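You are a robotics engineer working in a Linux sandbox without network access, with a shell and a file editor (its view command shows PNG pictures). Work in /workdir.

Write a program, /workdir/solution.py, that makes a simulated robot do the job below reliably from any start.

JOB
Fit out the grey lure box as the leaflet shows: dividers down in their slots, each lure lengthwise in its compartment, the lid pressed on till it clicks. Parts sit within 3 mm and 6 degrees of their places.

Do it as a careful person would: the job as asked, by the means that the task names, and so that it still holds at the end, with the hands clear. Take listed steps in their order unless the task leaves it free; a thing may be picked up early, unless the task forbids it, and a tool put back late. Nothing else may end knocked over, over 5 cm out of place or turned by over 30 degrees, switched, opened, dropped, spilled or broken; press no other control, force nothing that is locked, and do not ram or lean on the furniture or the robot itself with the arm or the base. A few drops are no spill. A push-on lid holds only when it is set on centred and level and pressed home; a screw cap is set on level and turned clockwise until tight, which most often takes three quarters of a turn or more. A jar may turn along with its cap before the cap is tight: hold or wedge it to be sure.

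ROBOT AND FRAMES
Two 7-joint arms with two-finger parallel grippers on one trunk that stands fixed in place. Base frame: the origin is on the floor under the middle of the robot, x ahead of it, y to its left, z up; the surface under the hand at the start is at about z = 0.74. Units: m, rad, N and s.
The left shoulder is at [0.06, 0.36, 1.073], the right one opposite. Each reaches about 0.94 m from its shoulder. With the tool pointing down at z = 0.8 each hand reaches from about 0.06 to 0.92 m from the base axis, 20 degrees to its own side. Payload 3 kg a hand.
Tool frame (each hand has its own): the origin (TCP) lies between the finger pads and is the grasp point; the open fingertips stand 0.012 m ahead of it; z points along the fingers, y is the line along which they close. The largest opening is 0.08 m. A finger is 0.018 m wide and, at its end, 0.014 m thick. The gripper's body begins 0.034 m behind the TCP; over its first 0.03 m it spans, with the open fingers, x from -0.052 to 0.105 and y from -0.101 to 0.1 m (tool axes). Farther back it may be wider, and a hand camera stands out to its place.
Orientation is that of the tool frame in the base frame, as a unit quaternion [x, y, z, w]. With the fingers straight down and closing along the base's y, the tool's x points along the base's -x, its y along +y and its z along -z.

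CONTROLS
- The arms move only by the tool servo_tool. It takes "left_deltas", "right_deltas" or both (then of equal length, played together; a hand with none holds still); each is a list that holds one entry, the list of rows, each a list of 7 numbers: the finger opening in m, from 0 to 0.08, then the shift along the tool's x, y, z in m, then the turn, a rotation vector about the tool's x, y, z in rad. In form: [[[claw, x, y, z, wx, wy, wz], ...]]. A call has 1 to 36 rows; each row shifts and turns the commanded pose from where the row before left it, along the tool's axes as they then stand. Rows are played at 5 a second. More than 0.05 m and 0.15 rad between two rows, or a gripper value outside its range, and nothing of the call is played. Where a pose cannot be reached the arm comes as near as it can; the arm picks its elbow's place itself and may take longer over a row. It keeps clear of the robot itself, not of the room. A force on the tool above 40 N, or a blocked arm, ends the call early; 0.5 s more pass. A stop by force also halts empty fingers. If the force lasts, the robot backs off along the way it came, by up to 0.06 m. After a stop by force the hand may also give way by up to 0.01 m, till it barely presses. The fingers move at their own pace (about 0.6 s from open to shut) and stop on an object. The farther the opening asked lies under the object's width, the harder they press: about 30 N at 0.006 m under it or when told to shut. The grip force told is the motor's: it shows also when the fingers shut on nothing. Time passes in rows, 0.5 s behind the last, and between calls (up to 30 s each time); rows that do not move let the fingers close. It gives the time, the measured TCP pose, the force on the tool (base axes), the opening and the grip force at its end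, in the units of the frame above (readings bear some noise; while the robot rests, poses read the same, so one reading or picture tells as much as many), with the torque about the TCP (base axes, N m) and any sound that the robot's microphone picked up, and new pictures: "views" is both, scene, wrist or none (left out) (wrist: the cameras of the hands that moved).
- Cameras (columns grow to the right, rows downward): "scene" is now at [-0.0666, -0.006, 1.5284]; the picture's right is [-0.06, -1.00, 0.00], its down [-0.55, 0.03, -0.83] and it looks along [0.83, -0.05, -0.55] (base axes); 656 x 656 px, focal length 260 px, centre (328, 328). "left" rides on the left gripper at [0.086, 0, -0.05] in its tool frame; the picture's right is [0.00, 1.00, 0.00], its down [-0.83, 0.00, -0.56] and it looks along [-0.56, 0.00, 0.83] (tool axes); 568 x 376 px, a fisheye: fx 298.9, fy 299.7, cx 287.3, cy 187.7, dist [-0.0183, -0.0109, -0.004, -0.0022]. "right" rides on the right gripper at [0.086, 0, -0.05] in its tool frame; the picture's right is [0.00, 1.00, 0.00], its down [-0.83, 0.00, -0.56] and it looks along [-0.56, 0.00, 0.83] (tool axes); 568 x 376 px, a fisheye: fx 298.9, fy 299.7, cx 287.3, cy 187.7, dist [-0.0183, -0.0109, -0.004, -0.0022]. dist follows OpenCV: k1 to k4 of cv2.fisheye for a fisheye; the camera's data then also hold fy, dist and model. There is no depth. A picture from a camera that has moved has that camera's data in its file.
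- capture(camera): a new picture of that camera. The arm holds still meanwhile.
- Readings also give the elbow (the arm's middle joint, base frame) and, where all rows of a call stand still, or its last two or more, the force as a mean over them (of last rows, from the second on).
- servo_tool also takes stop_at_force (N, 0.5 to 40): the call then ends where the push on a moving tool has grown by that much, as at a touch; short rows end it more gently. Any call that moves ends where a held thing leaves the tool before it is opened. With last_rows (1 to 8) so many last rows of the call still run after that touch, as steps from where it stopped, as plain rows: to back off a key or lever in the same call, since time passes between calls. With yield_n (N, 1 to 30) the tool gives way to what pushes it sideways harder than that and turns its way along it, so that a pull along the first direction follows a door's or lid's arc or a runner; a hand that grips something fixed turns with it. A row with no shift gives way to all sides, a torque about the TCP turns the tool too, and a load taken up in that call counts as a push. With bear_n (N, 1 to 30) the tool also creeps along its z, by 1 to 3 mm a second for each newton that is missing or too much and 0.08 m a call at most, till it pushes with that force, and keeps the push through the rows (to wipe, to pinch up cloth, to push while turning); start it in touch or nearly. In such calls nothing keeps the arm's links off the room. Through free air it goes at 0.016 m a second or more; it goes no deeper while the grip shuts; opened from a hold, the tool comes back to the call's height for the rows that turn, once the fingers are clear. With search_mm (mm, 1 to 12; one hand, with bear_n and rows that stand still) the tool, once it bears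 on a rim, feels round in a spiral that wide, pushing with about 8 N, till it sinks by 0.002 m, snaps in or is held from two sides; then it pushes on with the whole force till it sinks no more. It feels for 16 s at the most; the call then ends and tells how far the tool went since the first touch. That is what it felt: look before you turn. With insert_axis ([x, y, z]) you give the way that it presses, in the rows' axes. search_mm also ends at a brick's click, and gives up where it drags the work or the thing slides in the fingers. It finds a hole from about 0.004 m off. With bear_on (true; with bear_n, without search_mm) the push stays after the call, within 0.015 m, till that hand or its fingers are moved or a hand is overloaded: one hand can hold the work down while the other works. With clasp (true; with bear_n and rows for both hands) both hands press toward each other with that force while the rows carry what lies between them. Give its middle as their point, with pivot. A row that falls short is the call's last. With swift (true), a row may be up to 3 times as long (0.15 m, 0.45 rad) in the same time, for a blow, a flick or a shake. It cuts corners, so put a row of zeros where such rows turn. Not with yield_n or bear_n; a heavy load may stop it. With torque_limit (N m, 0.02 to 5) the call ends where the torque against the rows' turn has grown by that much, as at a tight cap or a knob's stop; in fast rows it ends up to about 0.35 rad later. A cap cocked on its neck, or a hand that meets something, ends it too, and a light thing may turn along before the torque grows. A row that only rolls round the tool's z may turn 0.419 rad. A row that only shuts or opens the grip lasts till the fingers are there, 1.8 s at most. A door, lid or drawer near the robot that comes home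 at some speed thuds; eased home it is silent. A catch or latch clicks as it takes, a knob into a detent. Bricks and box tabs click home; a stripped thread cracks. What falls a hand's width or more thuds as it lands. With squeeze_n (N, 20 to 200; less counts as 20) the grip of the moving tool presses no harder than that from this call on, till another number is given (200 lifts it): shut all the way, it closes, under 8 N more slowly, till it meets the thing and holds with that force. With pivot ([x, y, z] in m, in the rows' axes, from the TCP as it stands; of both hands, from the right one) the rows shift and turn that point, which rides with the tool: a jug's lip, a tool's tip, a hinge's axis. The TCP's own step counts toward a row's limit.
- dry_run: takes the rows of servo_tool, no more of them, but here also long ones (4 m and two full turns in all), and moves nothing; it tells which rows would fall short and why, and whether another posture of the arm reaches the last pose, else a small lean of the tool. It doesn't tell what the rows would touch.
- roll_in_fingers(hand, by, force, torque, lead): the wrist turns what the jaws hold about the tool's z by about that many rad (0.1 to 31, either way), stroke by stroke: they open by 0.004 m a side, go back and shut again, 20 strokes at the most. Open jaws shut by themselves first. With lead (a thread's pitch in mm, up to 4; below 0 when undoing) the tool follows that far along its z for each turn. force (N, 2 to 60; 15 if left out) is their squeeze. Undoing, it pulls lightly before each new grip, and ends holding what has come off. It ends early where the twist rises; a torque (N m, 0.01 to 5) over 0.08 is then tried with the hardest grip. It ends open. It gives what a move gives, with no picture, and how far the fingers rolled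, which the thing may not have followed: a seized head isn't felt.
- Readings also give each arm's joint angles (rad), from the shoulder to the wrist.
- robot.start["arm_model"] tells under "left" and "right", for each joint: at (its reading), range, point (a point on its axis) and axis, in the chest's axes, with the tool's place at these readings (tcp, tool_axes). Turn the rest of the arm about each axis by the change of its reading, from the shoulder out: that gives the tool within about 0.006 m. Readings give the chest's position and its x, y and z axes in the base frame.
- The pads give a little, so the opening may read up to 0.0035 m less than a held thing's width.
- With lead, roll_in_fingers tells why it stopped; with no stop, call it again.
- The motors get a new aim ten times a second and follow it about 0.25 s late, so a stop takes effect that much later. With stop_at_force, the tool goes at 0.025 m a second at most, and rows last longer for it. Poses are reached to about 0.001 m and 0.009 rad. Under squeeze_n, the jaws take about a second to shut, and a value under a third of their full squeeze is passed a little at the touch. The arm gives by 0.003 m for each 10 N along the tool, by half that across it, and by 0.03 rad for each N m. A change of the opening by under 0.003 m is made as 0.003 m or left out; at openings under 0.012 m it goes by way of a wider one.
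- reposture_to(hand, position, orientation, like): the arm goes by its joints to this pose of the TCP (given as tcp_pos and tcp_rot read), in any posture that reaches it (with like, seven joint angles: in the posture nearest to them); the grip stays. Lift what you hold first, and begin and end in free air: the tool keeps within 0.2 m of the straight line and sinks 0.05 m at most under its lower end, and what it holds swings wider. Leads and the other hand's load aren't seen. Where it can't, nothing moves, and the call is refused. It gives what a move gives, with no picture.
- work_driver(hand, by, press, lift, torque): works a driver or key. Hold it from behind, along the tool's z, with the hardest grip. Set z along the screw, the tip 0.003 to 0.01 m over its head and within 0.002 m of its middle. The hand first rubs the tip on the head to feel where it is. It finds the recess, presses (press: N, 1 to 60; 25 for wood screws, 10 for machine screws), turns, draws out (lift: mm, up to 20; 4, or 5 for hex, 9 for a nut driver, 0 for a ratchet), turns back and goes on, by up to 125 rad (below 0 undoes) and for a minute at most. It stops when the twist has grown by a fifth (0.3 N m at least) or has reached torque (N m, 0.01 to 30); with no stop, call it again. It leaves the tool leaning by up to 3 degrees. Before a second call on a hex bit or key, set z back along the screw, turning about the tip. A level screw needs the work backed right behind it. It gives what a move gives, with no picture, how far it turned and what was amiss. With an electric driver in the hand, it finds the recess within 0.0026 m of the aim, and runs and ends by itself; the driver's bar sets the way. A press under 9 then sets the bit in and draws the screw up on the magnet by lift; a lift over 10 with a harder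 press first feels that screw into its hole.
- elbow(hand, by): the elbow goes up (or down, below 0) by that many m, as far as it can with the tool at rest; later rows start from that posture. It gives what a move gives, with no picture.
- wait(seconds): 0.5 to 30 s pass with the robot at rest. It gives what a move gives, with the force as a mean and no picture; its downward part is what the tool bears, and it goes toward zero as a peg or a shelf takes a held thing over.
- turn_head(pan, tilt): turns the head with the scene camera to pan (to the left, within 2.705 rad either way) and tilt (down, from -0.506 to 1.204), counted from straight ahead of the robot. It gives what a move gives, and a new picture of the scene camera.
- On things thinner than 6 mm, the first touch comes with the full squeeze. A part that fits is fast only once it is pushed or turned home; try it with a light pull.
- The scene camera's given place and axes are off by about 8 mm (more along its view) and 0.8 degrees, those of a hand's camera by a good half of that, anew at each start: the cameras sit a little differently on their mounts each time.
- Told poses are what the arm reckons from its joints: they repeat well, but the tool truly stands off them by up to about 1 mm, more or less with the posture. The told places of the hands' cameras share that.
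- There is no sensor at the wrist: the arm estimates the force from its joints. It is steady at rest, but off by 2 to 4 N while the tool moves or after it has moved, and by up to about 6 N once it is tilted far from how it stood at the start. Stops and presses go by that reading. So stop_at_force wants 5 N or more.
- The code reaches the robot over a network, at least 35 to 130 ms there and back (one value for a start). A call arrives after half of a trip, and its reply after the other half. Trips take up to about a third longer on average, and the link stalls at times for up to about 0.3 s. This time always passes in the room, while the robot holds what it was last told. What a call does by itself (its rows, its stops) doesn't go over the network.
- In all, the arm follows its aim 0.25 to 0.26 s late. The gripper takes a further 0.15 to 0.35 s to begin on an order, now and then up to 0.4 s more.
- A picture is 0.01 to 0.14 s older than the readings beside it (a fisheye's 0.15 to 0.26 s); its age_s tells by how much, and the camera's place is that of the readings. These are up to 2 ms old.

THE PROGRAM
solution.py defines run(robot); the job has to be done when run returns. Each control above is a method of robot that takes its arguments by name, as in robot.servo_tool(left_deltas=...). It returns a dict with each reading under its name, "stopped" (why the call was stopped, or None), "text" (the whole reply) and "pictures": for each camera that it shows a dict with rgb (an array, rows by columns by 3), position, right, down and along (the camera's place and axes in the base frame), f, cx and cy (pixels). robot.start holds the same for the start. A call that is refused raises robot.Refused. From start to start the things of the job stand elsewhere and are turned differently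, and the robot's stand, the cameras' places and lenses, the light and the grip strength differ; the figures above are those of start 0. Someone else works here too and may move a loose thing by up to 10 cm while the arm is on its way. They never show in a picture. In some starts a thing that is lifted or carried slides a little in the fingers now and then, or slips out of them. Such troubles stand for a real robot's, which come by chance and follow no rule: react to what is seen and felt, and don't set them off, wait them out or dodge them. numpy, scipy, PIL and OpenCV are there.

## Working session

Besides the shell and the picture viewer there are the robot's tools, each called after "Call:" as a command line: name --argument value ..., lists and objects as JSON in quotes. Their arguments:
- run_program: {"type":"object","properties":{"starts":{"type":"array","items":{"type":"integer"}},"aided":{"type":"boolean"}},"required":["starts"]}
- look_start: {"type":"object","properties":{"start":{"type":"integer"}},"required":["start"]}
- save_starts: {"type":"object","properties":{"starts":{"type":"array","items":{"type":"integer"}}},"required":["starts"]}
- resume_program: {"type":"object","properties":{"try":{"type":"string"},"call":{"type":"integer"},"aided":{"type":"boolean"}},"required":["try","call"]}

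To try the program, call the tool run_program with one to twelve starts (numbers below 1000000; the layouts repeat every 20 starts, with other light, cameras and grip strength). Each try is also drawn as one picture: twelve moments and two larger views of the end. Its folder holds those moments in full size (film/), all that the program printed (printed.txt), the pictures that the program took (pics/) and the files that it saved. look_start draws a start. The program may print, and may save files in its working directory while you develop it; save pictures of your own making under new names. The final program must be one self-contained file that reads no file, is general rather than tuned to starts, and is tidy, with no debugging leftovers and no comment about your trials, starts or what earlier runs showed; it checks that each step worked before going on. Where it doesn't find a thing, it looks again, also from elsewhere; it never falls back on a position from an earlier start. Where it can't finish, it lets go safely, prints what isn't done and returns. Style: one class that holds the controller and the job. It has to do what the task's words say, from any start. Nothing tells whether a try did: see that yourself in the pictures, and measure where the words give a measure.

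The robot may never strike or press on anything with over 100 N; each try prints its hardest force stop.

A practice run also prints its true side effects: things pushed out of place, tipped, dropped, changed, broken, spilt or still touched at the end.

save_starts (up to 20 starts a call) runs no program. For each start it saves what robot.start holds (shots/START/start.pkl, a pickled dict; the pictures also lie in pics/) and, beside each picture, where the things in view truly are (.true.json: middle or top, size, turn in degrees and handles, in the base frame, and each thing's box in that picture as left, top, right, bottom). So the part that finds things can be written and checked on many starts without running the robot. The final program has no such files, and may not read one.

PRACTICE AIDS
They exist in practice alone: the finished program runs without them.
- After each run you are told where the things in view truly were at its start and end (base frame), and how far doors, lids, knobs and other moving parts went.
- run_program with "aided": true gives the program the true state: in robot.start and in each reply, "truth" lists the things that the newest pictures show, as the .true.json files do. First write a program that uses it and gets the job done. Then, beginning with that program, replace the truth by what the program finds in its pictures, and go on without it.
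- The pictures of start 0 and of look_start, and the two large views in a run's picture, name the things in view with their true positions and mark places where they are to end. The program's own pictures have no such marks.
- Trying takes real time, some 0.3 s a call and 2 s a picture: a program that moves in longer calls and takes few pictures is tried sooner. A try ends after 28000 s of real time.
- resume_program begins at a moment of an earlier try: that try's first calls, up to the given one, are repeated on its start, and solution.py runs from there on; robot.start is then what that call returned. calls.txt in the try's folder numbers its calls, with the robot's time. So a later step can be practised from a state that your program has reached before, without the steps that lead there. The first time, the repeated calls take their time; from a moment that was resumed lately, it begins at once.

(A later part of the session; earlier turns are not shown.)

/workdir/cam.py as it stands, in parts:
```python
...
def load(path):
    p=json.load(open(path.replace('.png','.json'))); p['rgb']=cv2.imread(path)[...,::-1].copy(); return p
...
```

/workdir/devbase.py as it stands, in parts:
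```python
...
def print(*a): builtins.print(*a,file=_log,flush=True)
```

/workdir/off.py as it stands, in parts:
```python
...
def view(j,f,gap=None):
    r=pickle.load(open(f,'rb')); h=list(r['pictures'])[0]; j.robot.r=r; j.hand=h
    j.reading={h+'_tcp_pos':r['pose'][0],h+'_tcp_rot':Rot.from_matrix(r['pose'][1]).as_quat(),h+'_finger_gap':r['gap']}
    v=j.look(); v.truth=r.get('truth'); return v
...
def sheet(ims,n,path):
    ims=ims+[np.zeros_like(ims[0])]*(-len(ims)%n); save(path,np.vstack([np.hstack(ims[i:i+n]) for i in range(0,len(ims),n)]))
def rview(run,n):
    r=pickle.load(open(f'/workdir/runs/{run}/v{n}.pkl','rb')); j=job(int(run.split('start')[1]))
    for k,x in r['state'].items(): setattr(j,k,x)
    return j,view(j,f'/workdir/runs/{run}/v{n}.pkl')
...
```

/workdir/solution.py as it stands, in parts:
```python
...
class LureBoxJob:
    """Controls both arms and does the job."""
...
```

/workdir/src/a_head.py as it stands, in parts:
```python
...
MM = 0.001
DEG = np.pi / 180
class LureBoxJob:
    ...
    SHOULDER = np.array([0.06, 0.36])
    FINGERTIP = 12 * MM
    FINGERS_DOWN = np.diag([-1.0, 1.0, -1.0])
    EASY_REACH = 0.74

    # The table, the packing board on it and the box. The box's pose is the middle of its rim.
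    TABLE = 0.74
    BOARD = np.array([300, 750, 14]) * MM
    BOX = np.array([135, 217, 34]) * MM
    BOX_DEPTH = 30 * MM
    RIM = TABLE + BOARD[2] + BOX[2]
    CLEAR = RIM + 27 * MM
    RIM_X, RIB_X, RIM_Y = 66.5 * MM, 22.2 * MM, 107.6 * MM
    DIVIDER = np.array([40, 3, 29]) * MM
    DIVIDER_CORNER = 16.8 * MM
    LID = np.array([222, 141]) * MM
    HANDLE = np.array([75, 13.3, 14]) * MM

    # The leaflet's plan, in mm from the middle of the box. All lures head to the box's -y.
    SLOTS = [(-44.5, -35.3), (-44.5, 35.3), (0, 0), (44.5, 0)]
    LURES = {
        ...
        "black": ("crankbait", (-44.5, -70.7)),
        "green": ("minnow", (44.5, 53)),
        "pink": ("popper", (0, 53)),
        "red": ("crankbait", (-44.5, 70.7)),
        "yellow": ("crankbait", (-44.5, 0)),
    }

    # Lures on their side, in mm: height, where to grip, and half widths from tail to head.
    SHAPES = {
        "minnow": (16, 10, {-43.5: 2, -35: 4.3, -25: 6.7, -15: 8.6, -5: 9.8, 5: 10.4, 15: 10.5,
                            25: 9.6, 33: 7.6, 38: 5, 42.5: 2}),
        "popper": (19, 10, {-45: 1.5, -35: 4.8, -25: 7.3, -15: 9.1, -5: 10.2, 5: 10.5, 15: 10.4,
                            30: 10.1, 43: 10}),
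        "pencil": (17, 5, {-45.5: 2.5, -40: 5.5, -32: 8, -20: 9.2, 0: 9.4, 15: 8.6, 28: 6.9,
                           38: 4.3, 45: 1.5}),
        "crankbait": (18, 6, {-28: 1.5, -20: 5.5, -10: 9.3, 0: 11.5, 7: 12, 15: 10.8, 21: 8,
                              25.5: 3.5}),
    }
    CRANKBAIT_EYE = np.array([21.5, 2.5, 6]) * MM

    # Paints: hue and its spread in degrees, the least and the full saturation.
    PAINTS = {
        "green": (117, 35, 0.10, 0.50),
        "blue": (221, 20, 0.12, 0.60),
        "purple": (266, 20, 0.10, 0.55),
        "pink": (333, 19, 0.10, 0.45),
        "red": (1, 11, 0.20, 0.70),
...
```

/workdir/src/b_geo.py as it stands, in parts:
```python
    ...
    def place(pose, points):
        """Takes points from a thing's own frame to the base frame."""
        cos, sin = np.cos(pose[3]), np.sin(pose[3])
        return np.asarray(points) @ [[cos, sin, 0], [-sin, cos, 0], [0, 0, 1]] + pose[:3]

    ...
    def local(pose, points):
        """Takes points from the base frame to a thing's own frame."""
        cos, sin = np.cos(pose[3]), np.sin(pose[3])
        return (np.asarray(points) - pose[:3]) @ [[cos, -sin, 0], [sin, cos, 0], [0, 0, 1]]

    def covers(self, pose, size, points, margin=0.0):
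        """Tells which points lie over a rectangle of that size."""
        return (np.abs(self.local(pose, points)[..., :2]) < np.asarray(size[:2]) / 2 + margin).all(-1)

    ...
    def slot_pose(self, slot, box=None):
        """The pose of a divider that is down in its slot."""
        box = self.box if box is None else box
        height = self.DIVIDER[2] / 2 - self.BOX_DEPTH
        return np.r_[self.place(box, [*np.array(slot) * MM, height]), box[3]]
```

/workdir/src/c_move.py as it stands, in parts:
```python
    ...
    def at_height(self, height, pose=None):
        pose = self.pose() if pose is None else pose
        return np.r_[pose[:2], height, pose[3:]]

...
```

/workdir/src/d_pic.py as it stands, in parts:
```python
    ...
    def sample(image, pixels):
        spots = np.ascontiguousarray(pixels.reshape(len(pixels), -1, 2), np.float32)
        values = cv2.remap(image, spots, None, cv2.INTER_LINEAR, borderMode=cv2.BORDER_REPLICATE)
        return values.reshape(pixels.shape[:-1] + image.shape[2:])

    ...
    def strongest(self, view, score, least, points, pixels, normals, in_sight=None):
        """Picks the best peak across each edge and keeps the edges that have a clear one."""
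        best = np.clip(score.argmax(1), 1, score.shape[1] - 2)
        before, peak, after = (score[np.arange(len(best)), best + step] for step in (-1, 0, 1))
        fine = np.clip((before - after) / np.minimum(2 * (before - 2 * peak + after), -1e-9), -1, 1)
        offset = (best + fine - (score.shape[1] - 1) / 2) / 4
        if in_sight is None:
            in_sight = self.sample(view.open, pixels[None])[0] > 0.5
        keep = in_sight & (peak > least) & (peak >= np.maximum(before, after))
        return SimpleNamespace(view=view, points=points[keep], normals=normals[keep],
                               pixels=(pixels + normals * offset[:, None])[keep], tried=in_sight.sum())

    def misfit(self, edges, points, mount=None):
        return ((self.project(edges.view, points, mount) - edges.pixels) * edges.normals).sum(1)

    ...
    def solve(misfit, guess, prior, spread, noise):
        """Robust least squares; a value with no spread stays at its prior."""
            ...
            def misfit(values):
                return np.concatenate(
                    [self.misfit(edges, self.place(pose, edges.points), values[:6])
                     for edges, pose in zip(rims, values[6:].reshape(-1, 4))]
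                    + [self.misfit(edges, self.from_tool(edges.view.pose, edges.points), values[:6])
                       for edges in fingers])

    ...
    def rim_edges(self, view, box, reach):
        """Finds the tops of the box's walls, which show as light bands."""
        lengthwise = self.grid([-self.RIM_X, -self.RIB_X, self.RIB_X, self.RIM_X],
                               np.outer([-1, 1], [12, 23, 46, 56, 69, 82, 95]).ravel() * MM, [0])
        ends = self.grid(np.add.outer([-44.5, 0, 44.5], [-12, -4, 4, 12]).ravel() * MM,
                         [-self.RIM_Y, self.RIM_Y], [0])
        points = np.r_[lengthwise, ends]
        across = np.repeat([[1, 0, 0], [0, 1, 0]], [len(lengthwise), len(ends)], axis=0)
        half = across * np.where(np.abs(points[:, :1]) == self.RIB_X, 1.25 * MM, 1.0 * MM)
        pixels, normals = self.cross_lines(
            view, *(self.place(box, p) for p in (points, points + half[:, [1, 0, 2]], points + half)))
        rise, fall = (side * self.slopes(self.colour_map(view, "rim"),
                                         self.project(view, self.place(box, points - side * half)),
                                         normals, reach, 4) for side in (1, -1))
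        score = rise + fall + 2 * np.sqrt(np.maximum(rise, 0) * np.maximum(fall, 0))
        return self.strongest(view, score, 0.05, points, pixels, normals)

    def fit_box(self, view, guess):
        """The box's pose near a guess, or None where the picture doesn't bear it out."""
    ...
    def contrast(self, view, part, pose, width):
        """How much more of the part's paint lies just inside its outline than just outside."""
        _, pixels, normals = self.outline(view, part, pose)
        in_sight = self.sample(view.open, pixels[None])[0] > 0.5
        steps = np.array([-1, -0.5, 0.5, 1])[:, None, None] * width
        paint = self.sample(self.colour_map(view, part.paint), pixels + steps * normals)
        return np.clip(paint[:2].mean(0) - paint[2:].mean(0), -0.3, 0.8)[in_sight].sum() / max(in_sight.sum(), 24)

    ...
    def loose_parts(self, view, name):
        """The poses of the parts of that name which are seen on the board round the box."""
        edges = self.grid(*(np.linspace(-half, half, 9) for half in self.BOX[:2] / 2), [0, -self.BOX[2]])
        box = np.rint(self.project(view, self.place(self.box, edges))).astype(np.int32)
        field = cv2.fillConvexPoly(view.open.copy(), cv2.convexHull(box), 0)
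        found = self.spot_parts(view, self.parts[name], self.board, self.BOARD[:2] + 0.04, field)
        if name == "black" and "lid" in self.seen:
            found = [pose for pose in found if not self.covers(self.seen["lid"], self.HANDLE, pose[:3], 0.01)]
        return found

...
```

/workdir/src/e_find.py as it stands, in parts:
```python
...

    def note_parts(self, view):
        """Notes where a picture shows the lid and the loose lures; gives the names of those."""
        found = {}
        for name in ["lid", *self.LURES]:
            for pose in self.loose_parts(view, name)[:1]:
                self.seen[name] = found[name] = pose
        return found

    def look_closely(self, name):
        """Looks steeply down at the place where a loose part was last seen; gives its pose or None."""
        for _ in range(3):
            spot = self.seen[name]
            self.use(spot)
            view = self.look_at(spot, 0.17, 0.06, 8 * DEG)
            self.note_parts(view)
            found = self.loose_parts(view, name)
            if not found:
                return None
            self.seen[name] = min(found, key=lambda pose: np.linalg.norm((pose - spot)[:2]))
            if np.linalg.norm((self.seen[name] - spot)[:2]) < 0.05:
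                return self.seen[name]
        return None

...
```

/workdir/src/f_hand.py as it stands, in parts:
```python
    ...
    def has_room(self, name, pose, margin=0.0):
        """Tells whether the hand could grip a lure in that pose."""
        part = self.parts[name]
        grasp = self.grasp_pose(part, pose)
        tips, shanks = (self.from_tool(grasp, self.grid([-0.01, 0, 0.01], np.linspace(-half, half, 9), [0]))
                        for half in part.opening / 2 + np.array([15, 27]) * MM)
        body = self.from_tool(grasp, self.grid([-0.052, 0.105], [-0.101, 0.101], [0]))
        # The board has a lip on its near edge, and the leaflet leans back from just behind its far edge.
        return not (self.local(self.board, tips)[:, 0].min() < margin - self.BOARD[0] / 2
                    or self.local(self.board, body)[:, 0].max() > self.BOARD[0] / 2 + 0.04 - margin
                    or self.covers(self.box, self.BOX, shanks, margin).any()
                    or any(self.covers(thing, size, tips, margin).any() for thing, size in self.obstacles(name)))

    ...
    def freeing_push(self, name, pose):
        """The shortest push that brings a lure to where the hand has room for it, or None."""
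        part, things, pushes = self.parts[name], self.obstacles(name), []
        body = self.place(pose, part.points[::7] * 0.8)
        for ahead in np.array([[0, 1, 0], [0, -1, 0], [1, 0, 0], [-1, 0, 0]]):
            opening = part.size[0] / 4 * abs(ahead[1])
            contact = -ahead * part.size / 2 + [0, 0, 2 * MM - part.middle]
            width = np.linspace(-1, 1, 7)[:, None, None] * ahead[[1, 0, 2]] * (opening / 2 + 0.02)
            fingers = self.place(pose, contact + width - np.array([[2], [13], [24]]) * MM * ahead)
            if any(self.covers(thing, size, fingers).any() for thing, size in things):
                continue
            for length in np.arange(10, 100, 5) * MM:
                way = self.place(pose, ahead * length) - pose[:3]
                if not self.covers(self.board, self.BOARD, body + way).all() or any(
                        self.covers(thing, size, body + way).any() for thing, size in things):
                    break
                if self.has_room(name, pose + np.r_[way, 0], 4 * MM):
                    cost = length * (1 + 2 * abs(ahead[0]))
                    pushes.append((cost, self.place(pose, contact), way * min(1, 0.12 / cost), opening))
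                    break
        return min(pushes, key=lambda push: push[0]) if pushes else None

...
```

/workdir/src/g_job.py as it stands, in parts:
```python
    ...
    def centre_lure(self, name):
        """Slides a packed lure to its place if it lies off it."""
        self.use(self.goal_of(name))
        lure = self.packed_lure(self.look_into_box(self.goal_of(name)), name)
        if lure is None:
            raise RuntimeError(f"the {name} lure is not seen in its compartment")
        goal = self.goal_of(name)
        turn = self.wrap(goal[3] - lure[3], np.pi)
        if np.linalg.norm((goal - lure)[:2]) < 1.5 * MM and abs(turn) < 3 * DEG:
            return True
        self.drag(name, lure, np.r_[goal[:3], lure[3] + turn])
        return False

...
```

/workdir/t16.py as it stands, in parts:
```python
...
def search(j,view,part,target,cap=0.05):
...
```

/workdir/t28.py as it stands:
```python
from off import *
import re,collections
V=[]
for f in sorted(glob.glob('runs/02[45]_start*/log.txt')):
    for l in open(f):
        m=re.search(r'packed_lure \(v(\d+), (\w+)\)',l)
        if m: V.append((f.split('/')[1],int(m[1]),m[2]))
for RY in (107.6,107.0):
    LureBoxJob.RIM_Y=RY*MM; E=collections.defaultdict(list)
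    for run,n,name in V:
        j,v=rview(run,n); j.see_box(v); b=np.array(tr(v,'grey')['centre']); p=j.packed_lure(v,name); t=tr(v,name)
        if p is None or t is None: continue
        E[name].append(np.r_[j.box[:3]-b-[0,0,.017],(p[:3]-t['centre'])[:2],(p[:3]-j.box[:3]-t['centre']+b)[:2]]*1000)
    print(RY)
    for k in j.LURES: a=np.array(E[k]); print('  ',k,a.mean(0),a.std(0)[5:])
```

```bash
cd /workdir && cat > ed.py <<'E'
def sub(f,a,b,n=1):
    s=open('src/'+f).read(); assert s.count(a)>=1,(f,a); open('src/'+f,'w').write(s.replace(a,b) if n==0 else s.replace(a,b,n))
def block(f,a,b,new):
    s=open('src/'+f).read(); i=s.index(a); k=s.index(b,i+1) if b else len(s); open('src/'+f,'w').write(s[:i]+new+s[k:])
E
python3 - <<'E'
from ed import *
sub('a_head.py','107.6 * MM','107 * MM'); sub('a_head.py','[135, 217, 34]','[135, 216, 34]')
block('a_head.py','    SHAPES = {','    CRANKBAIT_EYE','''    SHAPES = {
        "minnow": (16, 10, {-42.5: 2, -34: 4.3, -24: 6.7, -14: 8.6, -4: 9.8, 6: 10.4, 16: 10.5,
                            26: 9.6, 34: 7.6, 39: 5, 43.5: 2}),
        "popper": (19, 10, {-43.5: 1.5, -33.5: 4.8, -23.5: 7.3, -13.5: 9.1, -3.5: 10.2, 6.5: 10.5,
                            16.5: 10.4, 31.5: 10.1, 44.5: 10}),
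        "pencil": (17, 5, {-44: 2.5, -38: 5.5, -30: 8, -18: 9.2, 2: 9.4, 17: 8.6, 30: 6.9,
                           40: 4.3, 46.5: 1.5}),
        "crankbait": (18, 6, {-27: 1.5, -19: 5.5, -9: 9.3, 1: 11.5, 8: 12, 16: 10.8, 22: 8,
                              26.5: 3.5}),
    }
''')
sub('d_pic.py','''        return self.strongest(view, score, 0.05, points, pixels, normals)

    def fit_box''','''        in_sight = self.sample(view.open, pixels[None])[0] > 0.5
        in_sight[len(lengthwise):] &= in_sight[len(lengthwise):].sum() >= 8
        return self.strongest(view, score, 0.05, points, pixels, normals, in_sight)

    def fit_box''')
sub('d_pic.py','''        if name == "black" and''','''        if name == "lid":
            found = [pose for pose in found if self.covers(self.board, self.BOARD, pose[:3], -0.02)]
        if name == "black" and''')
block('e_find.py','    def note_parts','    def look_closely','''    def note_parts(self, view, spot, radius):
        """Notes where a picture shows the lid and the loose lures, so far round a spot."""
        for name in ["lid", *self.LURES]:
            for pose in self.loose_parts(view, name)[:1]:
                if np.linalg.norm((pose - spot)[:2]) < radius:
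                    self.seen[name] = pose

''')
sub('e_find.py','self.note_parts(view)','self.note_parts(view, spot, 0.18)')
sub('g_job.py','self.note_parts(view)','self.note_parts(view, self.board, 0.5)')
sub('f_hand.py','''        # The board has a lip on its near edge, and the leaflet leans back from just behind its far edge.
        return not (self.local(self.board, tips)[:, 0].min() < margin - self.BOARD[0] / 2
                    or self.local''','''        # The leaflet leans back from just behind the board's far edge.
        return not (self.local''')
sub('f_hand.py','self.has_room(name, pose + np.r_[way, 0], 4 * MM)','self.has_room(name, pose + np.r_[way, 0], 10 * MM if length < 0.04 else 3 * MM)')
sub('g_job.py','< 1.5 * MM and abs(turn)','< 1.3 * MM and abs(turn)')
E
sed -i 's/for RY in (107.6,107.0)/for RY in (107.0,)/' t28.py; python3 t28.py; ./dev.sh
```

```text
107.0
   purple [-0.83  0.04  1.15 -0.9   0.01 -0.07 -0.03] [0.42 0.79]
   blue [-1.07  0.02  1.03 -0.79 -0.25  0.28 -0.27] [0.25 0.39]
   black [-0.46 -0.17  0.56 -0.59  0.24 -0.13  0.42] [0.82 0.64]
   green [-0.9  -0.63  0.93 -1.05 -0.27 -0.14  0.36] [0.26 0.36]
   pink [-0.58 -0.43  0.98 -0.89 -0.3  -0.3   0.14] [0.39 0.55]
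   red [ 0.08 -0.3   0.67 -0.53 -0.33 -0.6  -0.03] [0.32 0.73]
   yellow [-0.49 -0.16  1.24 -0.71 -0.03 -0.22  0.14] [0.27 0.62]
```

Call:
run_program --starts '[2,3,4,7,8,9,11,12]' --aided true

```text
start 2: the program ran to its end; ended at 362 s after 263 calls; force stops 0; side effects: none; picture: runs/026_start2/film.png
truly, at the start (base frame, m): orange divider middle [0.408, -0.165, 0.771], turned -90.0 degrees; orange divider middle [0.408, -0.207, 0.771], turned -90.0 degrees; orange divider middle [0.408, -0.249, 0.771], turned -90.0 degrees; orange divider middle [0.408, -0.291, 0.771], turned -90.0 degrees; green minnow lure middle [0.53, -0.195, 0.762], turned -75.0 degrees; blue minnow lure middle [0.605, 0.06, 0.762], turned -75.0 degrees; pink popper lure middle [0.475, -0.195, 0.763], turned -88.0 degrees; purple pencil lure middle [0.605, -0.07, 0.762], turned -75.0 degrees; red crankbait lure middle [0.475, -0.305, 0.763], turned -81.0 degrees; yellow crankbait lure middle [0.625, 0.17, 0.763], turned -81.0 degrees; black crankbait lure middle [0.585, -0.195, 0.763], turned -81.0 degrees; clear lid middle [0.466, 0.24, 0.767], turned -14.0 degrees; lure box leaflet middle [0.819, 0.022, 0.873], turned -88.0 degrees; grey lure box middle [0.475, 0.0, 0.771], turned -90.0 degrees; lure packing board middle [0.52, 0.0, 0.753], turned -90.0 degrees
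truly, at the end (base frame, m): orange divider middle [0.474, 0.0, 0.772], turned -90.0 degrees; orange divider middle [0.518, 0.0, 0.772], turned -90.0 degrees; orange divider middle [0.43, -0.035, 0.772], turned -90.0 degrees; orange divider middle [0.43, 0.035, 0.772], turned -90.0 degrees; green minnow lure middle [0.518, 0.048, 0.766], turned -88.0 degrees; blue minnow lure middle [0.519, -0.058, 0.766], turned -91.0 degrees; pink popper lure middle [0.473, 0.048, 0.767], turned -92.0 degrees; purple pencil lure middle [0.474, -0.053, 0.766], turned -84.0 degrees; red crankbait lure middle [0.425, 0.069, 0.767], turned -145.0 degrees; yellow crankbait lure middle [0.625, 0.17, 0.763], turned -78.0 degrees; black crankbait lure middle [0.428, -0.07, 0.767], turned -90.0 degrees; clear lid middle [0.466, 0.24, 0.767], turned -14.0 degrees
Trouble: the box is not where it was last seen
Trouble: there is no room to grip the yellow lure
Trouble: there is no room to grip the yellow lure
Trouble: there is no room to grip the yellow lure
Trouble: there is no room to grip the yellow lure
Trouble: there is no room to grip the yellow lure
Trouble: there is no room to grip the yellow lure
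Trouble: there is no room to grip the yellow lure
Trouble: there is no room to grip the yellow lure
Trouble: there is no room to grip the yellow lure
Trouble: there is no room to grip the yellow lure
Not done: yellow lure, centring the purple lure, centring the blue lure, centring the black lure, centring the green lure, centring the pink lure, centring the red lure, centring the yellow lure, lid

start 3: the program ran to its end; ended at 285 s after 233 calls; force stops 9, the hardest at 40 N; side effects: none; picture: runs/026_start3/film.png
truly, at the start (base frame, m): orange divider middle [0.508, -0.165, 0.771], turned -90.0 degrees; orange divider middle [0.508, -0.207, 0.771], turned -90.0 degrees; orange divider middle [0.508, -0.249, 0.771], turned -90.0 degrees; orange divider middle [0.508, -0.291, 0.771], turned -90.0 degrees; green minnow lure middle [0.63, -0.195, 0.762], turned -76.0 degrees; blue minnow lure middle [0.705, 0.06, 0.762], turned -76.0 degrees; pink popper lure middle [0.575, -0.195, 0.763], turned -88.0 degrees; purple pencil lure middle [0.705, -0.07, 0.762], turned -76.0 degrees; red crankbait lure middle [0.575, -0.305, 0.763], turned -81.0 degrees; yellow crankbait lure middle [0.725, 0.17, 0.763], turned -81.0 degrees; black crankbait lure middle [0.685, -0.195, 0.763], turned -81.0 degrees; clear lid middle [0.58, 0.252, 0.767], turned -90.0 degrees; grey lure box middle [0.575, 0.0, 0.771], turned -90.0 degrees; lure packing board middle [0.62, 0.0, 0.753], turned -90.0 degrees; lure box leaflet middle [0.919, -0.03, 0.873], turned -82.0 degrees
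truly, at the end (base frame, m): orange divider middle [0.53, 0.035, 0.772], turned -90.0 degrees; orange divider middle [0.53, -0.034, 0.772], turned -90.0 degrees; orange divider middle [0.619, 0.0, 0.772], turned -90.0 degrees; orange divider middle [0.575, 0.0, 0.772], turned -90.0 degrees; green minnow lure middle [0.625, 0.046, 0.768], turned -13.0 degrees; blue minnow lure middle [0.619, -0.056, 0.766], turned -139.0 degrees; pink popper lure middle [0.668, 0.158, 0.763], turned -88.0 degrees; purple pencil lure middle [0.575, -0.05, 0.766], turned -141.0 degrees; red crankbait lure middle [0.575, -0.305, 0.763], turned -80.0 degrees; yellow crankbait lure middle [0.725, 0.17, 0.763], turned -80.0 degrees; black crankbait lure middle [0.529, -0.072, 0.767], turned -115.0 degrees; clear lid middle [0.58, 0.252, 0.767], turned -90.0 degrees; lure packing board middle [0.62, 0.0, 0.753], turned -90.0 degrees; grey lure box middle [0.575, 0.0, 0.771], turned -90.0 degrees; lure box leaflet middle [0.919, -0.03, 0.873], turned -82.0 degrees
Trouble: the black is not where it was last seen
Trouble: the box is not where it was last seen
Trouble: stopped in row 11 (right hand): the force on the tool passed its limit at 40 N (the readings are from after the stop) (hand on the other arm); the commanded pose is now the measured one
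Trouble: stopped in row 3 (right hand): the force on the tool passed its limit at 40 N (the readings are from after the stop); the commanded pose is now the measured one
Trouble: stopped in row 2 (left hand): the force on the tool passed its limit at 40 N (the readings are from after the stop) (hand on the other arm); the commanded pose is now the measured one
Trouble: stopped in row 2 (right hand): the force on the tool passed its limit at 40 N (the readings are from after the stop) (hand on the other arm); the commanded pose is now the measured one
Trouble: stopped in row 2 (right hand): the force on the tool passed its limit at 40 N (the readings are from after the stop) (hand on the other arm); the commanded pose is now the measured one
Trouble: stopped in row 2 (left hand): the force on the tool passed its limit at 40 N (the readings are from after the stop) (hand on the other arm); the commanded pose is now the measured one
Trouble: stopped in row 2 (left hand): the force on the tool passed its limit at 40 N (the readings are from after the stop) (hand on the other arm); the commanded pose is now the measured one
Trouble: stopped in row 2 (left hand): the force on the tool passed its limit at 40 N (the readings are from after the stop) (hand on the other arm); the commanded pose is now the measured one
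Trouble: stopped in row 2 (right hand): the force on the tool passed its limit at 40 N (the readings are from after the stop) (hand on the other arm); the commanded pose is now the measured one
Not done: pink lure, red lure, yellow lure, centring the purple lure, centring the blue lure, centring the black lure, centring the green lure, centring the pink lure, centring the red lure, centring the yellow lure, lid

start 4: the program ran to its end; ended at 500 s after 350 calls; force stops 0; side effects: none; picture: runs/026_start4/film.png
truly, at the start (base frame, m): orange divider middle [0.508, -0.215, 0.771], turned -90.0 degrees; orange divider middle [0.508, -0.257, 0.771], turned -90.0 degrees; orange divider middle [0.508, -0.299, 0.771], turned -90.0 degrees; orange divider middle [0.508, -0.341, 0.771], turned -90.0 degrees; green minnow lure middle [0.63, -0.245, 0.762], turned -75.0 degrees; blue minnow lure middle [0.705, 0.01, 0.762], turned -75.0 degrees; pink popper lure middle [0.575, -0.245, 0.763], turned -88.0 degrees; purple pencil lure middle [0.705, -0.12, 0.762], turned -74.0 degrees; red crankbait lure middle [0.575, -0.355, 0.763], turned -80.0 degrees; yellow crankbait lure middle [0.725, 0.12, 0.763], turned -80.0 degrees; black crankbait lure middle [0.685, -0.245, 0.763], turned -80.0 degrees; clear lid middle [0.557, 0.187, 0.767], turned 91.0 degrees; grey lure box middle [0.575, -0.05, 0.771], turned -90.0 degrees; lure packing board middle [0.62, -0.05, 0.753], turned -90.0 degrees; lure box leaflet middle [0.918, -0.063, 0.873], turned -91.0 degrees
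truly, at the end (base frame, m): orange divider middle [0.53, -0.084, 0.772], turned -90.0 degrees; orange divider middle [0.53, -0.014, 0.772], turned -90.0 degrees; orange divider middle [0.574, -0.05, 0.772], turned -90.0 degrees; orange divider middle [0.619, -0.05, 0.772], turned -90.0 degrees; green minnow lure middle [0.63, -0.245, 0.762], turned -71.0 degrees; blue minnow lure middle [0.622, -0.108, 0.766], turned -106.0 degrees; pink popper lure middle [0.575, -0.245, 0.763], turned -87.0 degrees; purple pencil lure middle [0.573, -0.102, 0.766], turned -28.0 degrees; red crankbait lure middle [0.575, -0.355, 0.763], turned -78.0 degrees; yellow crankbait lure middle [0.725, 0.12, 0.763], turned -78.0 degrees; black crankbait lure middle [0.529, -0.14, 0.786], turned 92.0 degrees; clear lid middle [0.557, 0.187, 0.767], turned 91.0 degrees
Trouble: no loose black is in sight
Trouble: no loose black is in sight
Trouble: no loose black is in sight
Trouble: no loose black is in sight
Trouble: no loose black is in sight
Trouble: no loose black is in sight
Trouble: no loose black is in sight
Trouble: no loose black is in sight
Trouble: no loose black is in sight
Not done: black lure, green lure, pink lure, red lure, yellow lure, centring the purple lure, centring the blue lure, centring the black lure, centring the green lure, centring the pink lure, centring the red lure, centring the yellow lure, lid

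start 7: the program ran to its end; ended at 699 s after 523 calls; force stops 0; side effects: none; picture: runs/026_start7/film.png
truly, at the start (base frame, m): orange divider middle [0.458, -0.065, 0.771], turned -90.0 degrees; orange divider middle [0.458, -0.107, 0.771], turned -90.0 degrees; orange divider middle [0.458, -0.149, 0.771], turned -90.0 degrees; orange divider middle [0.458, -0.191, 0.771], turned -90.0 degrees; green minnow lure middle [0.58, -0.095, 0.762], turned -76.0 degrees; blue minnow lure middle [0.655, 0.16, 0.762], turned -76.0 degrees; pink popper lure middle [0.525, -0.095, 0.763], turned -88.0 degrees; purple pencil lure middle [0.655, 0.03, 0.762], turned -76.0 degrees; red crankbait lure middle [0.525, -0.205, 0.763], turned -81.0 degrees; yellow crankbait lure middle [0.675, 0.27, 0.763], turned -81.0 degrees; black crankbait lure middle [0.635, -0.095, 0.763], turned -81.0 degrees; clear lid middle [0.53, 0.352, 0.767], turned -90.0 degrees; grey lure box middle [0.525, 0.1, 0.771], turned -90.0 degrees; lure packing board middle [0.57, 0.1, 0.753], turned -90.0 degrees
truly, at the end (base frame, m): orange divider middle [0.48, 0.136, 0.772], turned -90.0 degrees; orange divider middle [0.479, 0.065, 0.772], turned -90.0 degrees; orange divider middle [0.523, 0.1, 0.772], turned -90.0 degrees; orange divider middle [0.568, 0.1, 0.772], turned -90.0 degrees; green minnow lure middle [0.568, 0.153, 0.766], turned -75.0 degrees; blue minnow lure middle [0.569, 0.048, 0.766], turned -75.0 degrees; pink popper lure middle [0.524, 0.153, 0.767], turned -89.0 degrees; purple pencil lure middle [0.524, 0.046, 0.766], turned -75.0 degrees; red crankbait lure middle [0.48, 0.17, 0.767], turned -80.0 degrees; yellow crankbait lure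 middle [0.48, 0.1, 0.767], turned -80.0 degrees; black crankbait lure middle [0.48, 0.029, 0.767], turned -81.0 degrees; clear lid middle [0.524, 0.101, 0.794], turned -90.0 degrees
Trouble: the box is not where it was last seen
Trouble: the box is not where it was last seen
Trouble: the box is not where it was last seen
Trouble: the box is not where it was last seen
Trouble: the box is not where it was last seen
Trouble: the box is not where it was last seen
Trouble: the box is not where it was last seen
Trouble: the box is not where it was last seen
Trouble: the box is not where it was last seen
Trouble: the box is not where it was last seen
Trouble: the box is not where it was last seen
The box is fitted out.

start 8: the program ran to its end; ended at 475 s after 377 calls; force stops 0; side effects: none; picture: runs/026_start8/film.png
truly, at the start (base frame, m): orange divider middle [0.508, -0.065, 0.771], turned -90.0 degrees; orange divider middle [0.508, -0.107, 0.771], turned -90.0 degrees; orange divider middle [0.508, -0.149, 0.771], turned -90.0 degrees; orange divider middle [0.508, -0.191, 0.771], turned -90.0 degrees; green minnow lure middle [0.63, -0.095, 0.762], turned -77.0 degrees; blue minnow lure middle [0.705, 0.16, 0.762], turned -77.0 degrees; pink popper lure middle [0.575, -0.095, 0.763], turned -88.0 degrees; purple pencil lure middle [0.705, 0.03, 0.762], turned -77.0 degrees; red crankbait lure middle [0.575, -0.205, 0.763], turned -82.0 degrees; yellow crankbait lure middle [0.725, 0.27, 0.763], turned -82.0 degrees; black crankbait lure middle [0.685, -0.095, 0.763], turned -82.0 degrees; clear lid middle [0.588, 0.378, 0.767], turned -99.0 degrees; grey lure box middle [0.575, 0.1, 0.771], turned -90.0 degrees; lure packing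 board middle [0.62, 0.1, 0.753], turned -90.0 degrees; lure box leaflet middle [0.887, 0.193, 0.873], turned -91.0 degrees
truly, at the end (base frame, m): orange divider middle [0.618, 0.101, 0.772], turned -90.0 degrees; orange divider middle [0.53, 0.066, 0.772], turned -90.0 degrees; orange divider middle [0.53, 0.137, 0.772], turned -90.0 degrees; orange divider middle [0.574, 0.102, 0.772], turned -90.0 degrees; green minnow lure middle [0.62, 0.154, 0.766], turned -85.0 degrees; blue minnow lure middle [0.619, 0.047, 0.766], turned -85.0 degrees; pink popper lure middle [0.582, 0.179, 0.784], turned 88.0 degrees; purple pencil lure middle [0.574, 0.047, 0.766], turned -85.0 degrees; red crankbait lure middle [0.532, 0.168, 0.767], turned -93.0 degrees; yellow crankbait lure middle [0.531, 0.098, 0.767], turned -87.0 degrees; black crankbait lure middle [0.529, 0.03, 0.767], turned -88.0 degrees; clear lid middle [0.588, 0.378, 0.767], turned -99.0 degrees
Trouble: the box is not where it was last seen
Trouble: the fingertips did not come down on the pink lure
Trouble: the fingertips did not come down on the pink lure
Trouble: the fingertips did not come down on the pink lure
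Trouble: the fingertips did not come down on the pink lure
Trouble: the fingertips did not come down on the pink lure
Trouble: the fingertips did not come down on the pink lure
Trouble: the fingertips did not come down on the pink lure
Trouble: the fingertips did not come down on the pink lure
Trouble: the fingertips did not come down on the pink lure
Trouble: the fingertips did not come down on the pink lure
Not done: centring the pink lure, centring the red lure, centring the yellow lure, lid

start 9: the program ran to its end; ended at 396 s after 284 calls; force stops 0; side effects: none; picture: runs/026_start9/film.png
truly, at the start (base frame, m): orange divider middle [0.408, -0.165, 0.771], turned -90.0 degrees; orange divider middle [0.408, -0.207, 0.771], turned -90.0 degrees; orange divider middle [0.408, -0.249, 0.771], turned -90.0 degrees; orange divider middle [0.408, -0.291, 0.771], turned -90.0 degrees; green minnow lure middle [0.53, -0.195, 0.762], turned -75.0 degrees; blue minnow lure middle [0.605, 0.06, 0.762], turned -75.0 degrees; pink popper lure middle [0.475, -0.195, 0.763], turned -88.0 degrees; purple pencil lure middle [0.605, -0.07, 0.762], turned -74.0 degrees; red crankbait lure middle [0.475, -0.305, 0.763], turned -80.0 degrees; yellow crankbait lure middle [0.625, 0.17, 0.763], turned -80.0 degrees; black crankbait lure middle [0.585, -0.195, 0.763], turned -80.0 degrees; clear lid middle [0.455, 0.266, 0.767], turned 58.0 degrees; grey lure box middle [0.475, 0.0, 0.771], turned -90.0 degrees; lure packing board middle [0.52, 0.0, 0.753], turned -90.0 degrees; lure box leaflet middle [0.809, 0.055, 0.873], turned -97.0 degrees
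truly, at the end (base frame, m): orange divider middle [0.517, -0.001, 0.772], turned -90.0 degrees; orange divider middle [0.474, 0.0, 0.772], turned -90.0 degrees; orange divider middle [0.429, -0.035, 0.772], turned -90.0 degrees; orange divider middle [0.43, 0.035, 0.772], turned -90.0 degrees; green minnow lure middle [0.53, -0.195, 0.762], turned -74.0 degrees; blue minnow lure middle [0.605, 0.06, 0.762], turned -74.0 degrees; pink popper lure middle [0.475, -0.195, 0.763], turned -88.0 degrees; purple pencil lure middle [0.567, -0.149, 0.762], turned 150.0 degrees; red crankbait lure middle [0.475, -0.305, 0.763], turned -80.0 degrees; yellow crankbait lure middle [0.625, 0.17, 0.763], turned -80.0 degrees; black crankbait lure middle [0.584, -0.198, 0.763], turned -64.0 degrees; clear lid middle [0.455, 0.266, 0.767], turned 58.0 degrees
Trouble: the box is not where it was last seen
Trouble: the box is not where it was last seen
Trouble: the box is not where it was last seen
Trouble: the purple left the fingers
Trouble: the box is not where it was last seen
Trouble: the box is not where it was last seen
Trouble: the box is not where it was last seen
Trouble: the box is not where it was last seen
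Trouble: the box is not where it was last seen
Trouble: the box is not where it was last seen
Not done: purple lure, blue lure, black lure, green lure, pink lure, red lure, yellow lure, centring the purple lure, centring the blue lure, centring the black lure, centring the green lure, centring the pink lure, centring the red lure, centring the yellow lure, lid

start 11: the program ran to its end; ended at 801 s after 532 calls; force stops 0; side effects: none; picture: runs/026_start11/film.png
truly, at the start (base frame, m): orange divider middle [0.558, -0.065, 0.771], turned -90.0 degrees; orange divider middle [0.558, -0.107, 0.771], turned -90.0 degrees; orange divider middle [0.558, -0.149, 0.771], turned -90.0 degrees; orange divider middle [0.558, -0.191, 0.771], turned -90.0 degrees; green minnow lure middle [0.68, -0.095, 0.762], turned -71.0 degrees; blue minnow lure middle [0.755, 0.16, 0.762], turned -71.0 degrees; pink popper lure middle [0.625, -0.095, 0.763], turned -87.0 degrees; purple pencil lure middle [0.755, 0.03, 0.762], turned -70.0 degrees; red crankbait lure middle [0.625, -0.205, 0.763], turned -78.0 degrees; yellow crankbait lure middle [0.775, 0.27, 0.763], turned -78.0 degrees; black crankbait lure middle [0.735, -0.095, 0.763], turned -78.0 degrees; clear lid middle [0.555, 0.401, 0.765], turned -86.0 degrees; grey lure box middle [0.625, 0.1, 0.771], turned -90.0 degrees; lure packing board middle [0.67, 0.1, 0.753], turned -90.0 degrees
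truly, at the end (base frame, m): orange divider middle [0.666, 0.102, 0.772], turned -90.0 degrees; orange divider middle [0.578, 0.067, 0.772], turned -90.0 degrees; orange divider middle [0.578, 0.137, 0.772], turned -90.0 degrees; orange divider middle [0.622, 0.102, 0.772], turned -90.0 degrees; green minnow lure middle [0.669, 0.161, 0.768], turned 160.0 degrees; blue minnow lure middle [0.667, 0.043, 0.766], turned -124.0 degrees; pink popper lure middle [0.625, -0.095, 0.763], turned -87.0 degrees; purple pencil lure middle [0.622, 0.048, 0.766], turned -126.0 degrees; red crankbait lure middle [0.625, -0.205, 0.763], turned -75.0 degrees; yellow crankbait lure middle [0.775, 0.27, 0.763], turned -75.0 degrees; black crankbait lure middle [0.578, 0.037, 0.767], turned -108.0 degrees; clear lid middle [0.555, 0.401, 0.765], turned -86.0 degrees
Trouble: the box is not where it was last seen
Trouble: the box is not where it was last seen
Trouble: the box is not where it was last seen
Trouble: the box is not where it was last seen
Trouble: the box is not where it was last seen
Trouble: the box is not where it was last seen
Trouble: the purple left the fingers
Trouble: the blue left the fingers
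Trouble: no loose green is in sight
Trouble: no loose green is in sight
Trouble: no loose green is in sight
Trouble: no loose green is in sight
Trouble: no loose green is in sight
Trouble: no loose green is in sight
Trouble: no loose green is in sight
Trouble: no loose green is in sight
Trouble: no loose green is in sight
Not done: green lure, pink lure, red lure, yellow lure, centring the purple lure, centring the blue lure, centring the black lure, centring the green lure, centring the pink lure, centring the red lure, centring the yellow lure, lid

start 12: the program ran to its end; ended at 543 s after 400 calls; force stops 0; side effects: none; picture: runs/026_start12/film.png
truly, at the start (base frame, m): orange divider middle [0.408, -0.115, 0.771], turned -90.0 degrees; orange divider middle [0.408, -0.157, 0.771], turned -90.0 degrees; orange divider middle [0.408, -0.199, 0.771], turned -90.0 degrees; orange divider middle [0.408, -0.241, 0.771], turned -90.0 degrees; green minnow lure middle [0.53, -0.145, 0.762], turned -75.0 degrees; blue minnow lure middle [0.605, 0.11, 0.762], turned -75.0 degrees; pink popper lure middle [0.475, -0.145, 0.763], turned -88.0 degrees; purple pencil lure middle [0.605, -0.02, 0.762], turned -74.0 degrees; red crankbait lure middle [0.475, -0.255, 0.763], turned -80.0 degrees; yellow crankbait lure middle [0.625, 0.22, 0.763], turned -80.0 degrees; black crankbait lure middle [0.585, -0.145, 0.763], turned -80.0 degrees; clear lid middle [0.458, 0.343, 0.767], turned 24.0 degrees; lure box leaflet middle [0.811, 0.064, 0.873], turned -95.0 degrees; lure packing board middle [0.52, 0.05, 0.753], turned -90.0 degrees; grey lure box middle [0.475, 0.05, 0.771], turned -90.0 degrees
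truly, at the end (base frame, m): orange divider middle [0.491, 0.049, 0.772], turned -90.0 degrees; orange divider middle [0.447, 0.049, 0.772], turned -90.0 degrees; orange divider middle [0.403, 0.014, 0.772], turned -90.0 degrees; orange divider middle [0.404, 0.084, 0.772], turned -90.0 degrees; green minnow lure middle [0.492, 0.102, 0.766], turned -63.0 degrees; blue minnow lure middle [0.491, -0.003, 0.766], turned -63.0 degrees; pink popper lure middle [0.447, 0.102, 0.767], turned -88.0 degrees; purple pencil lure middle [0.447, -0.004, 0.766], turned -63.0 degrees; red crankbait lure middle [0.403, 0.119, 0.767], turned -71.0 degrees; yellow crankbait lure middle [0.403, 0.049, 0.767], turned -72.0 degrees; black crankbait lure middle [0.403, -0.021, 0.767], turned -75.0 degrees; clear lid middle [0.447, 0.049, 0.794], turned 90.0 degrees
Trouble: the box is not where it was last seen
Trouble: the purple is not where it was last seen
Trouble: the box is not where it was last seen
Trouble: the box is not where it was last seen
Trouble: the box is not where it was last seen
The box is fitted out.
```

```bash
cd /workdir && cat > t29.py <<'E'
from off import *
import re,sys
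ims=[]
for f in sorted(glob.glob('runs/026_start*/log.txt')):
    run=f.split('/')[1]; n=0; k=0; L=open(f).read().split('\n')
    last=None
    for i,l in enumerate(L):
        if l.strip().startswith('! see_box'):
            # next find_box picture number minus one
            m=[re.search(r'< find_box  = v(\d+)',x) for x in L[i:]]; m=[x for x in m if x]
            if not m: continue
            n=int(m[0][1])-1; k+=1
            if k>2: continue
            j,v=rview(run,n); im=np.clip(v.rgb,0,255).astype(np.uint8)
            guess=j.at_height(j.RIM,j.box); box=guess
            for reach in (14,6,3,2):
                e=j.rim_edges(v,box,reach); box=j.solve(lambda p:j.misfit(e,j.place(p,e.points)),box,guess,[.01,.01,.002,5*DEG],reach/5)
            good=np.abs(j.misfit(e,j.place(box,e.points)))<1
            print(run,n,j.hand,np.round((v.pose[:2]-j.box[:2])*1000),round(np.degrees(v.pose[3])),(box-guess)*[1e3,1e3,1e3,57],good.sum(),e.tried,good[np.abs(e.points[:,1])==j.RIM_Y].sum(),[round(float(j.contrast(v,j.parts['divider'],j.slot_pose(s,box),8)),2) for s in j.SLOTS])
            for p,g in zip(e.pixels,good): cv2.circle(im,(int(p[0]),int(p[1])),2,(0,255,0) if g else (255,0,0),-1)
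            if k==1: ims.append(im)
sheet(ims[:6],2,'v/o.png')
E
python3 t29.py; grep -n -m1 -B12 -A12 'passed its limit' runs/026_start3/log.txt | cut -c1-150
```

```text
026_start11 38 left [  0. -58.] -90 [ 1.19 -6.32  1.58 -0.11] 27 32 0 [0.08, -0.02, 0.04, 0.01]
026_start11 43 left [ -0. -59.] -90 [ 0.02 -6.6   2.3  -0.02] 28 32 0 [0.03, 0.0, -0.02, -0.03]
026_start12 30 left [ -1. -59.] -90 [  0.55 -12.16   1.66  -0.09] 28 32 0 [-0.02, 0.0, 0.0, 0.0]
026_start12 51 left [-44. -78.] -90 [ 0.9   1.13  1.53 -0.13] 21 39 6 [0.6, 0.0, 0.65, 0.28]
026_start2 29 left [  0. -59.] -90 [  1.52 -12.44   1.34   0.02] 22 33 0 [-0.02, 0.0, 0.0, 0.0]
026_start3 61 right [ 93. 150.] 89 [-0.61 -0.09 -0.52  0.22] 21 21 11 [0.0, 0.0, 0.0, 0.0]
026_start7 30 left [ -0. -58.] -90 [ 0.57 -5.68  1.06 -0.27] 25 32 0 [0.05, 0.0, 0.01, -0.01]
026_start7 35 left [ -1. -58.] -90 [ 0.6  -5.86  1.57  0.  ] 26 32 0 [0.03, 0.0, -0.02, -0.03]
026_start8 29 left [ -0. -57.] -90 [ 0.14 -2.05  1.29 -0.1 ] 22 40 0 [0.2, -0.04, 0.08, 0.05]
026_start9 27 left [  0. -58.] -90 [-0.19 -7.05  1.57 -0.03] 21 32 0 [0.02, 0.0, -0.02, -0.03]
026_start9 32 left [  1. -58.] -90 [ 0.29 -3.45  1.61 -0.01] 20 32 0 [0.06, -0.07, 0.04, 0.02]
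98-< pack_lure  = True 
99-> pack_lure (pink) t 220.1 right
100- - find (pink) = [   2.2 -195.4  763.5  -89.8] 
101- - pick_up (pink, [   2.2 -195.4  763.5  -89.8]) = [   0.7 -193.7  763.5  -89.8] gap 0.0204
102- - seat_in_hand (v57, pink, [  -10.6     0.7     3.  -3141.6]) = ([  -10.8     0.6     3.  -3141.6], 0.5331) TRUE est-true [-0.1  1.2 -0.5] rel.bo
103- ! see_box the box is not where it was last seen
104-! pack_lure the box is not where it was last seen
105-> let_go () t 238.8 right
106- - lower (0.7665, 8) = True at [ 92.9 148.9 776.2  89.6   0.2   0.1] F [1.8, 0.6, 2.2] 
107-> find_box () t 245.7 right
108-< find_box  = v62 
109-> pack_lure (pink) t 251.9 right
110:  * play stopped in row 11 (right hand): the force on the tool passed its limit at 40 N (the readings are from after the stop) (hand on the other 
111- ! find stopped in row 11 (right hand): the force on the tool passed its limit at 40 N (the readings are from after the stop) (hand on the other a
112-! pack_lure stopped in row 11 (right hand): the force on the tool passed its limit at 40 N (the readings are from after the stop) (hand on the oth
113-> let_go () t 260.7 left
114-> find_box () t 261.4 left
115- * play stopped in row 3 (right hand): the force on the tool passed its limit at 40 N (the readings are from after the stop); the commanded pose i
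116-! find_box stopped in row 3 (right hand): the force on the tool passed its limit at 40 N (the readings are from after the stop); the commanded pos
117-> let_go () t 262.4 left
118-> find_box () t 263.2 left
119-< find_box  = v64 
120-> pack_lure (pink) t 263.9 left
121-  * play stopped in row 2 (left hand): the force on the tool passed its limit at 40 N (the readings are from after the stop) (hand on the other ar
122- ! find stopped in row 2 (left hand): the force on the tool passed its limit at 40 N (the readings are from after the stop) (hand on the other arm
```

View /workdir/v/o.png

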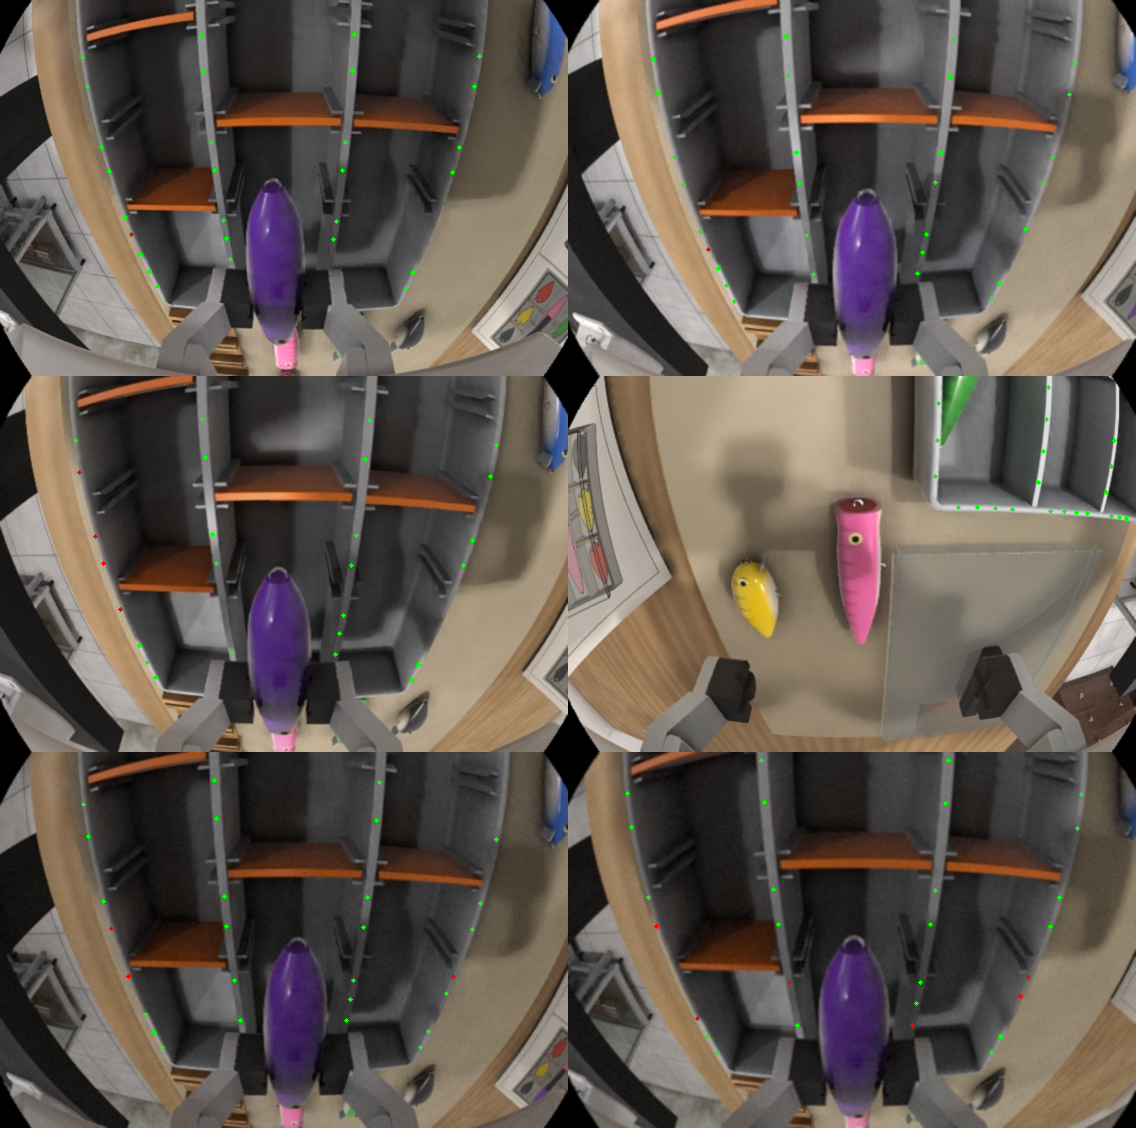

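```bash
cd /workdir && ls runs/026_start3 | grep -v pkl; awk '$0 ~ /^ *(17[0-9]|18[0-9]|19[0-5])[ .:]/' runs/026_start3/calls.txt | cut -c1-260; head -3 runs/026_start3/calls.txt | cut -c1-300; python3 - <<'E'
import pickle
s=pickle.load(open('shots/3/start.pkl','rb'))
for j in s['arm_model']['right']['joints'] if 'joints' in s['arm_model']['right'] else [s['arm_model']['right']]: print(j)
E
```

```text
calls.txt
film
film.png
log.txt
pics
printed.txt
solution.py
170 220.1 s capture
171 222.4 s servo_tool
172 222.4 s capture
173 226.2 s servo_tool
174 226.2 s capture
175 229.0 s servo_tool
176 230.1 s servo_tool
177 230.2 s capture
178 231.4 s servo_tool
179 232.7 s servo_tool
180 237.1 s servo_tool
181 238.1 s servo_tool
182 238.8 s servo_tool
183 238.9 s capture
184 239.6 s servo_tool
185 240.4 s servo_tool
186 243.2 s servo_tool
187 244.4 s servo_tool
188 245.7 s servo_tool
189 247.0 s servo_tool
190 247.1 s capture
191 248.7 s servo_tool
192 248.7 s capture
193 250.3 s servo_tool
194 250.3 s capture
195 251.9 s servo_tool
1 1.8 s servo_tool
2 4.9 s servo_tool
3 8.2 s servo_tool
{'at': [0.01187, -0.27506, 0.04328, 2.47749, 0.01466, 0.93864, 0.04538], 'range': [[-2.86234, 2.86234], [-1.72788, 1.72788], [-2.86234, 2.86234], [0.10472, 3.03687], [-2.86234, 2.86234], [-0.57596, 3.12414], [-3.64774, 2.07694]], 'point': [[0.06, -0.36, 0.0], [0.06, -0.36, 0.0], [-0.0258, -0.361, 0.3041], [0.0535, -0.3565, 0.3265], [0.4116, -0.3392, 0.1663], [0.4116, -0.3392, 0.1663], [0.4996, -0.3352, 0.0593]], 'axis': [[0.0, 0.0, 1.0], [-0.0119, 0.9999, 0.0], [-0.2716, -0.0032, 0.9624], [-0.0535, 0.9985, -0.0118], [0.8061, 0.0363, -0.5906], [-0.0449, 0.999, 0.0], [0.0003, 0.0, -1.0]], 'slides': [False, False, False, False, False, False, False], 'tcp': [0.4996, -0.3352, -0.0407], 'tool_axes':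 [[-1.0, 0.0004, -0.0003], [0.0004, 1.0, 0.0], [0.0003, 0.0, -1.0]]}
```

```bash
cd /workdir && cat > x3.py <<'E'

def run(robot):
    j=LureBoxJob(type('R',(),dict(start=dict(robot.start,pictures=__import__('pickle').load(open('/workdir/shots/3/start.pkl','rb'))['pictures']) if False else robot.start))()) if False else None
    r=robot.start
    print(r['text'][:900])
    for i in range(3):
        r=robot.servo_tool(right_deltas=[[[0,0,0.03,0,0,0,0]]*3] if i else [[[0,0,0,0,0,0,0]]])
        print(r['text'][:900])
    print(robot.dry_run(right_deltas=[[[0,0,-0.1,0,0,0,0]]])['text'][:700])
    print(robot.dry_run(right_deltas=[[[0,0,0.1,0,0,0,0]]])['text'][:700])
E
cp x3.py solution.py
```

```text
(no output)
```

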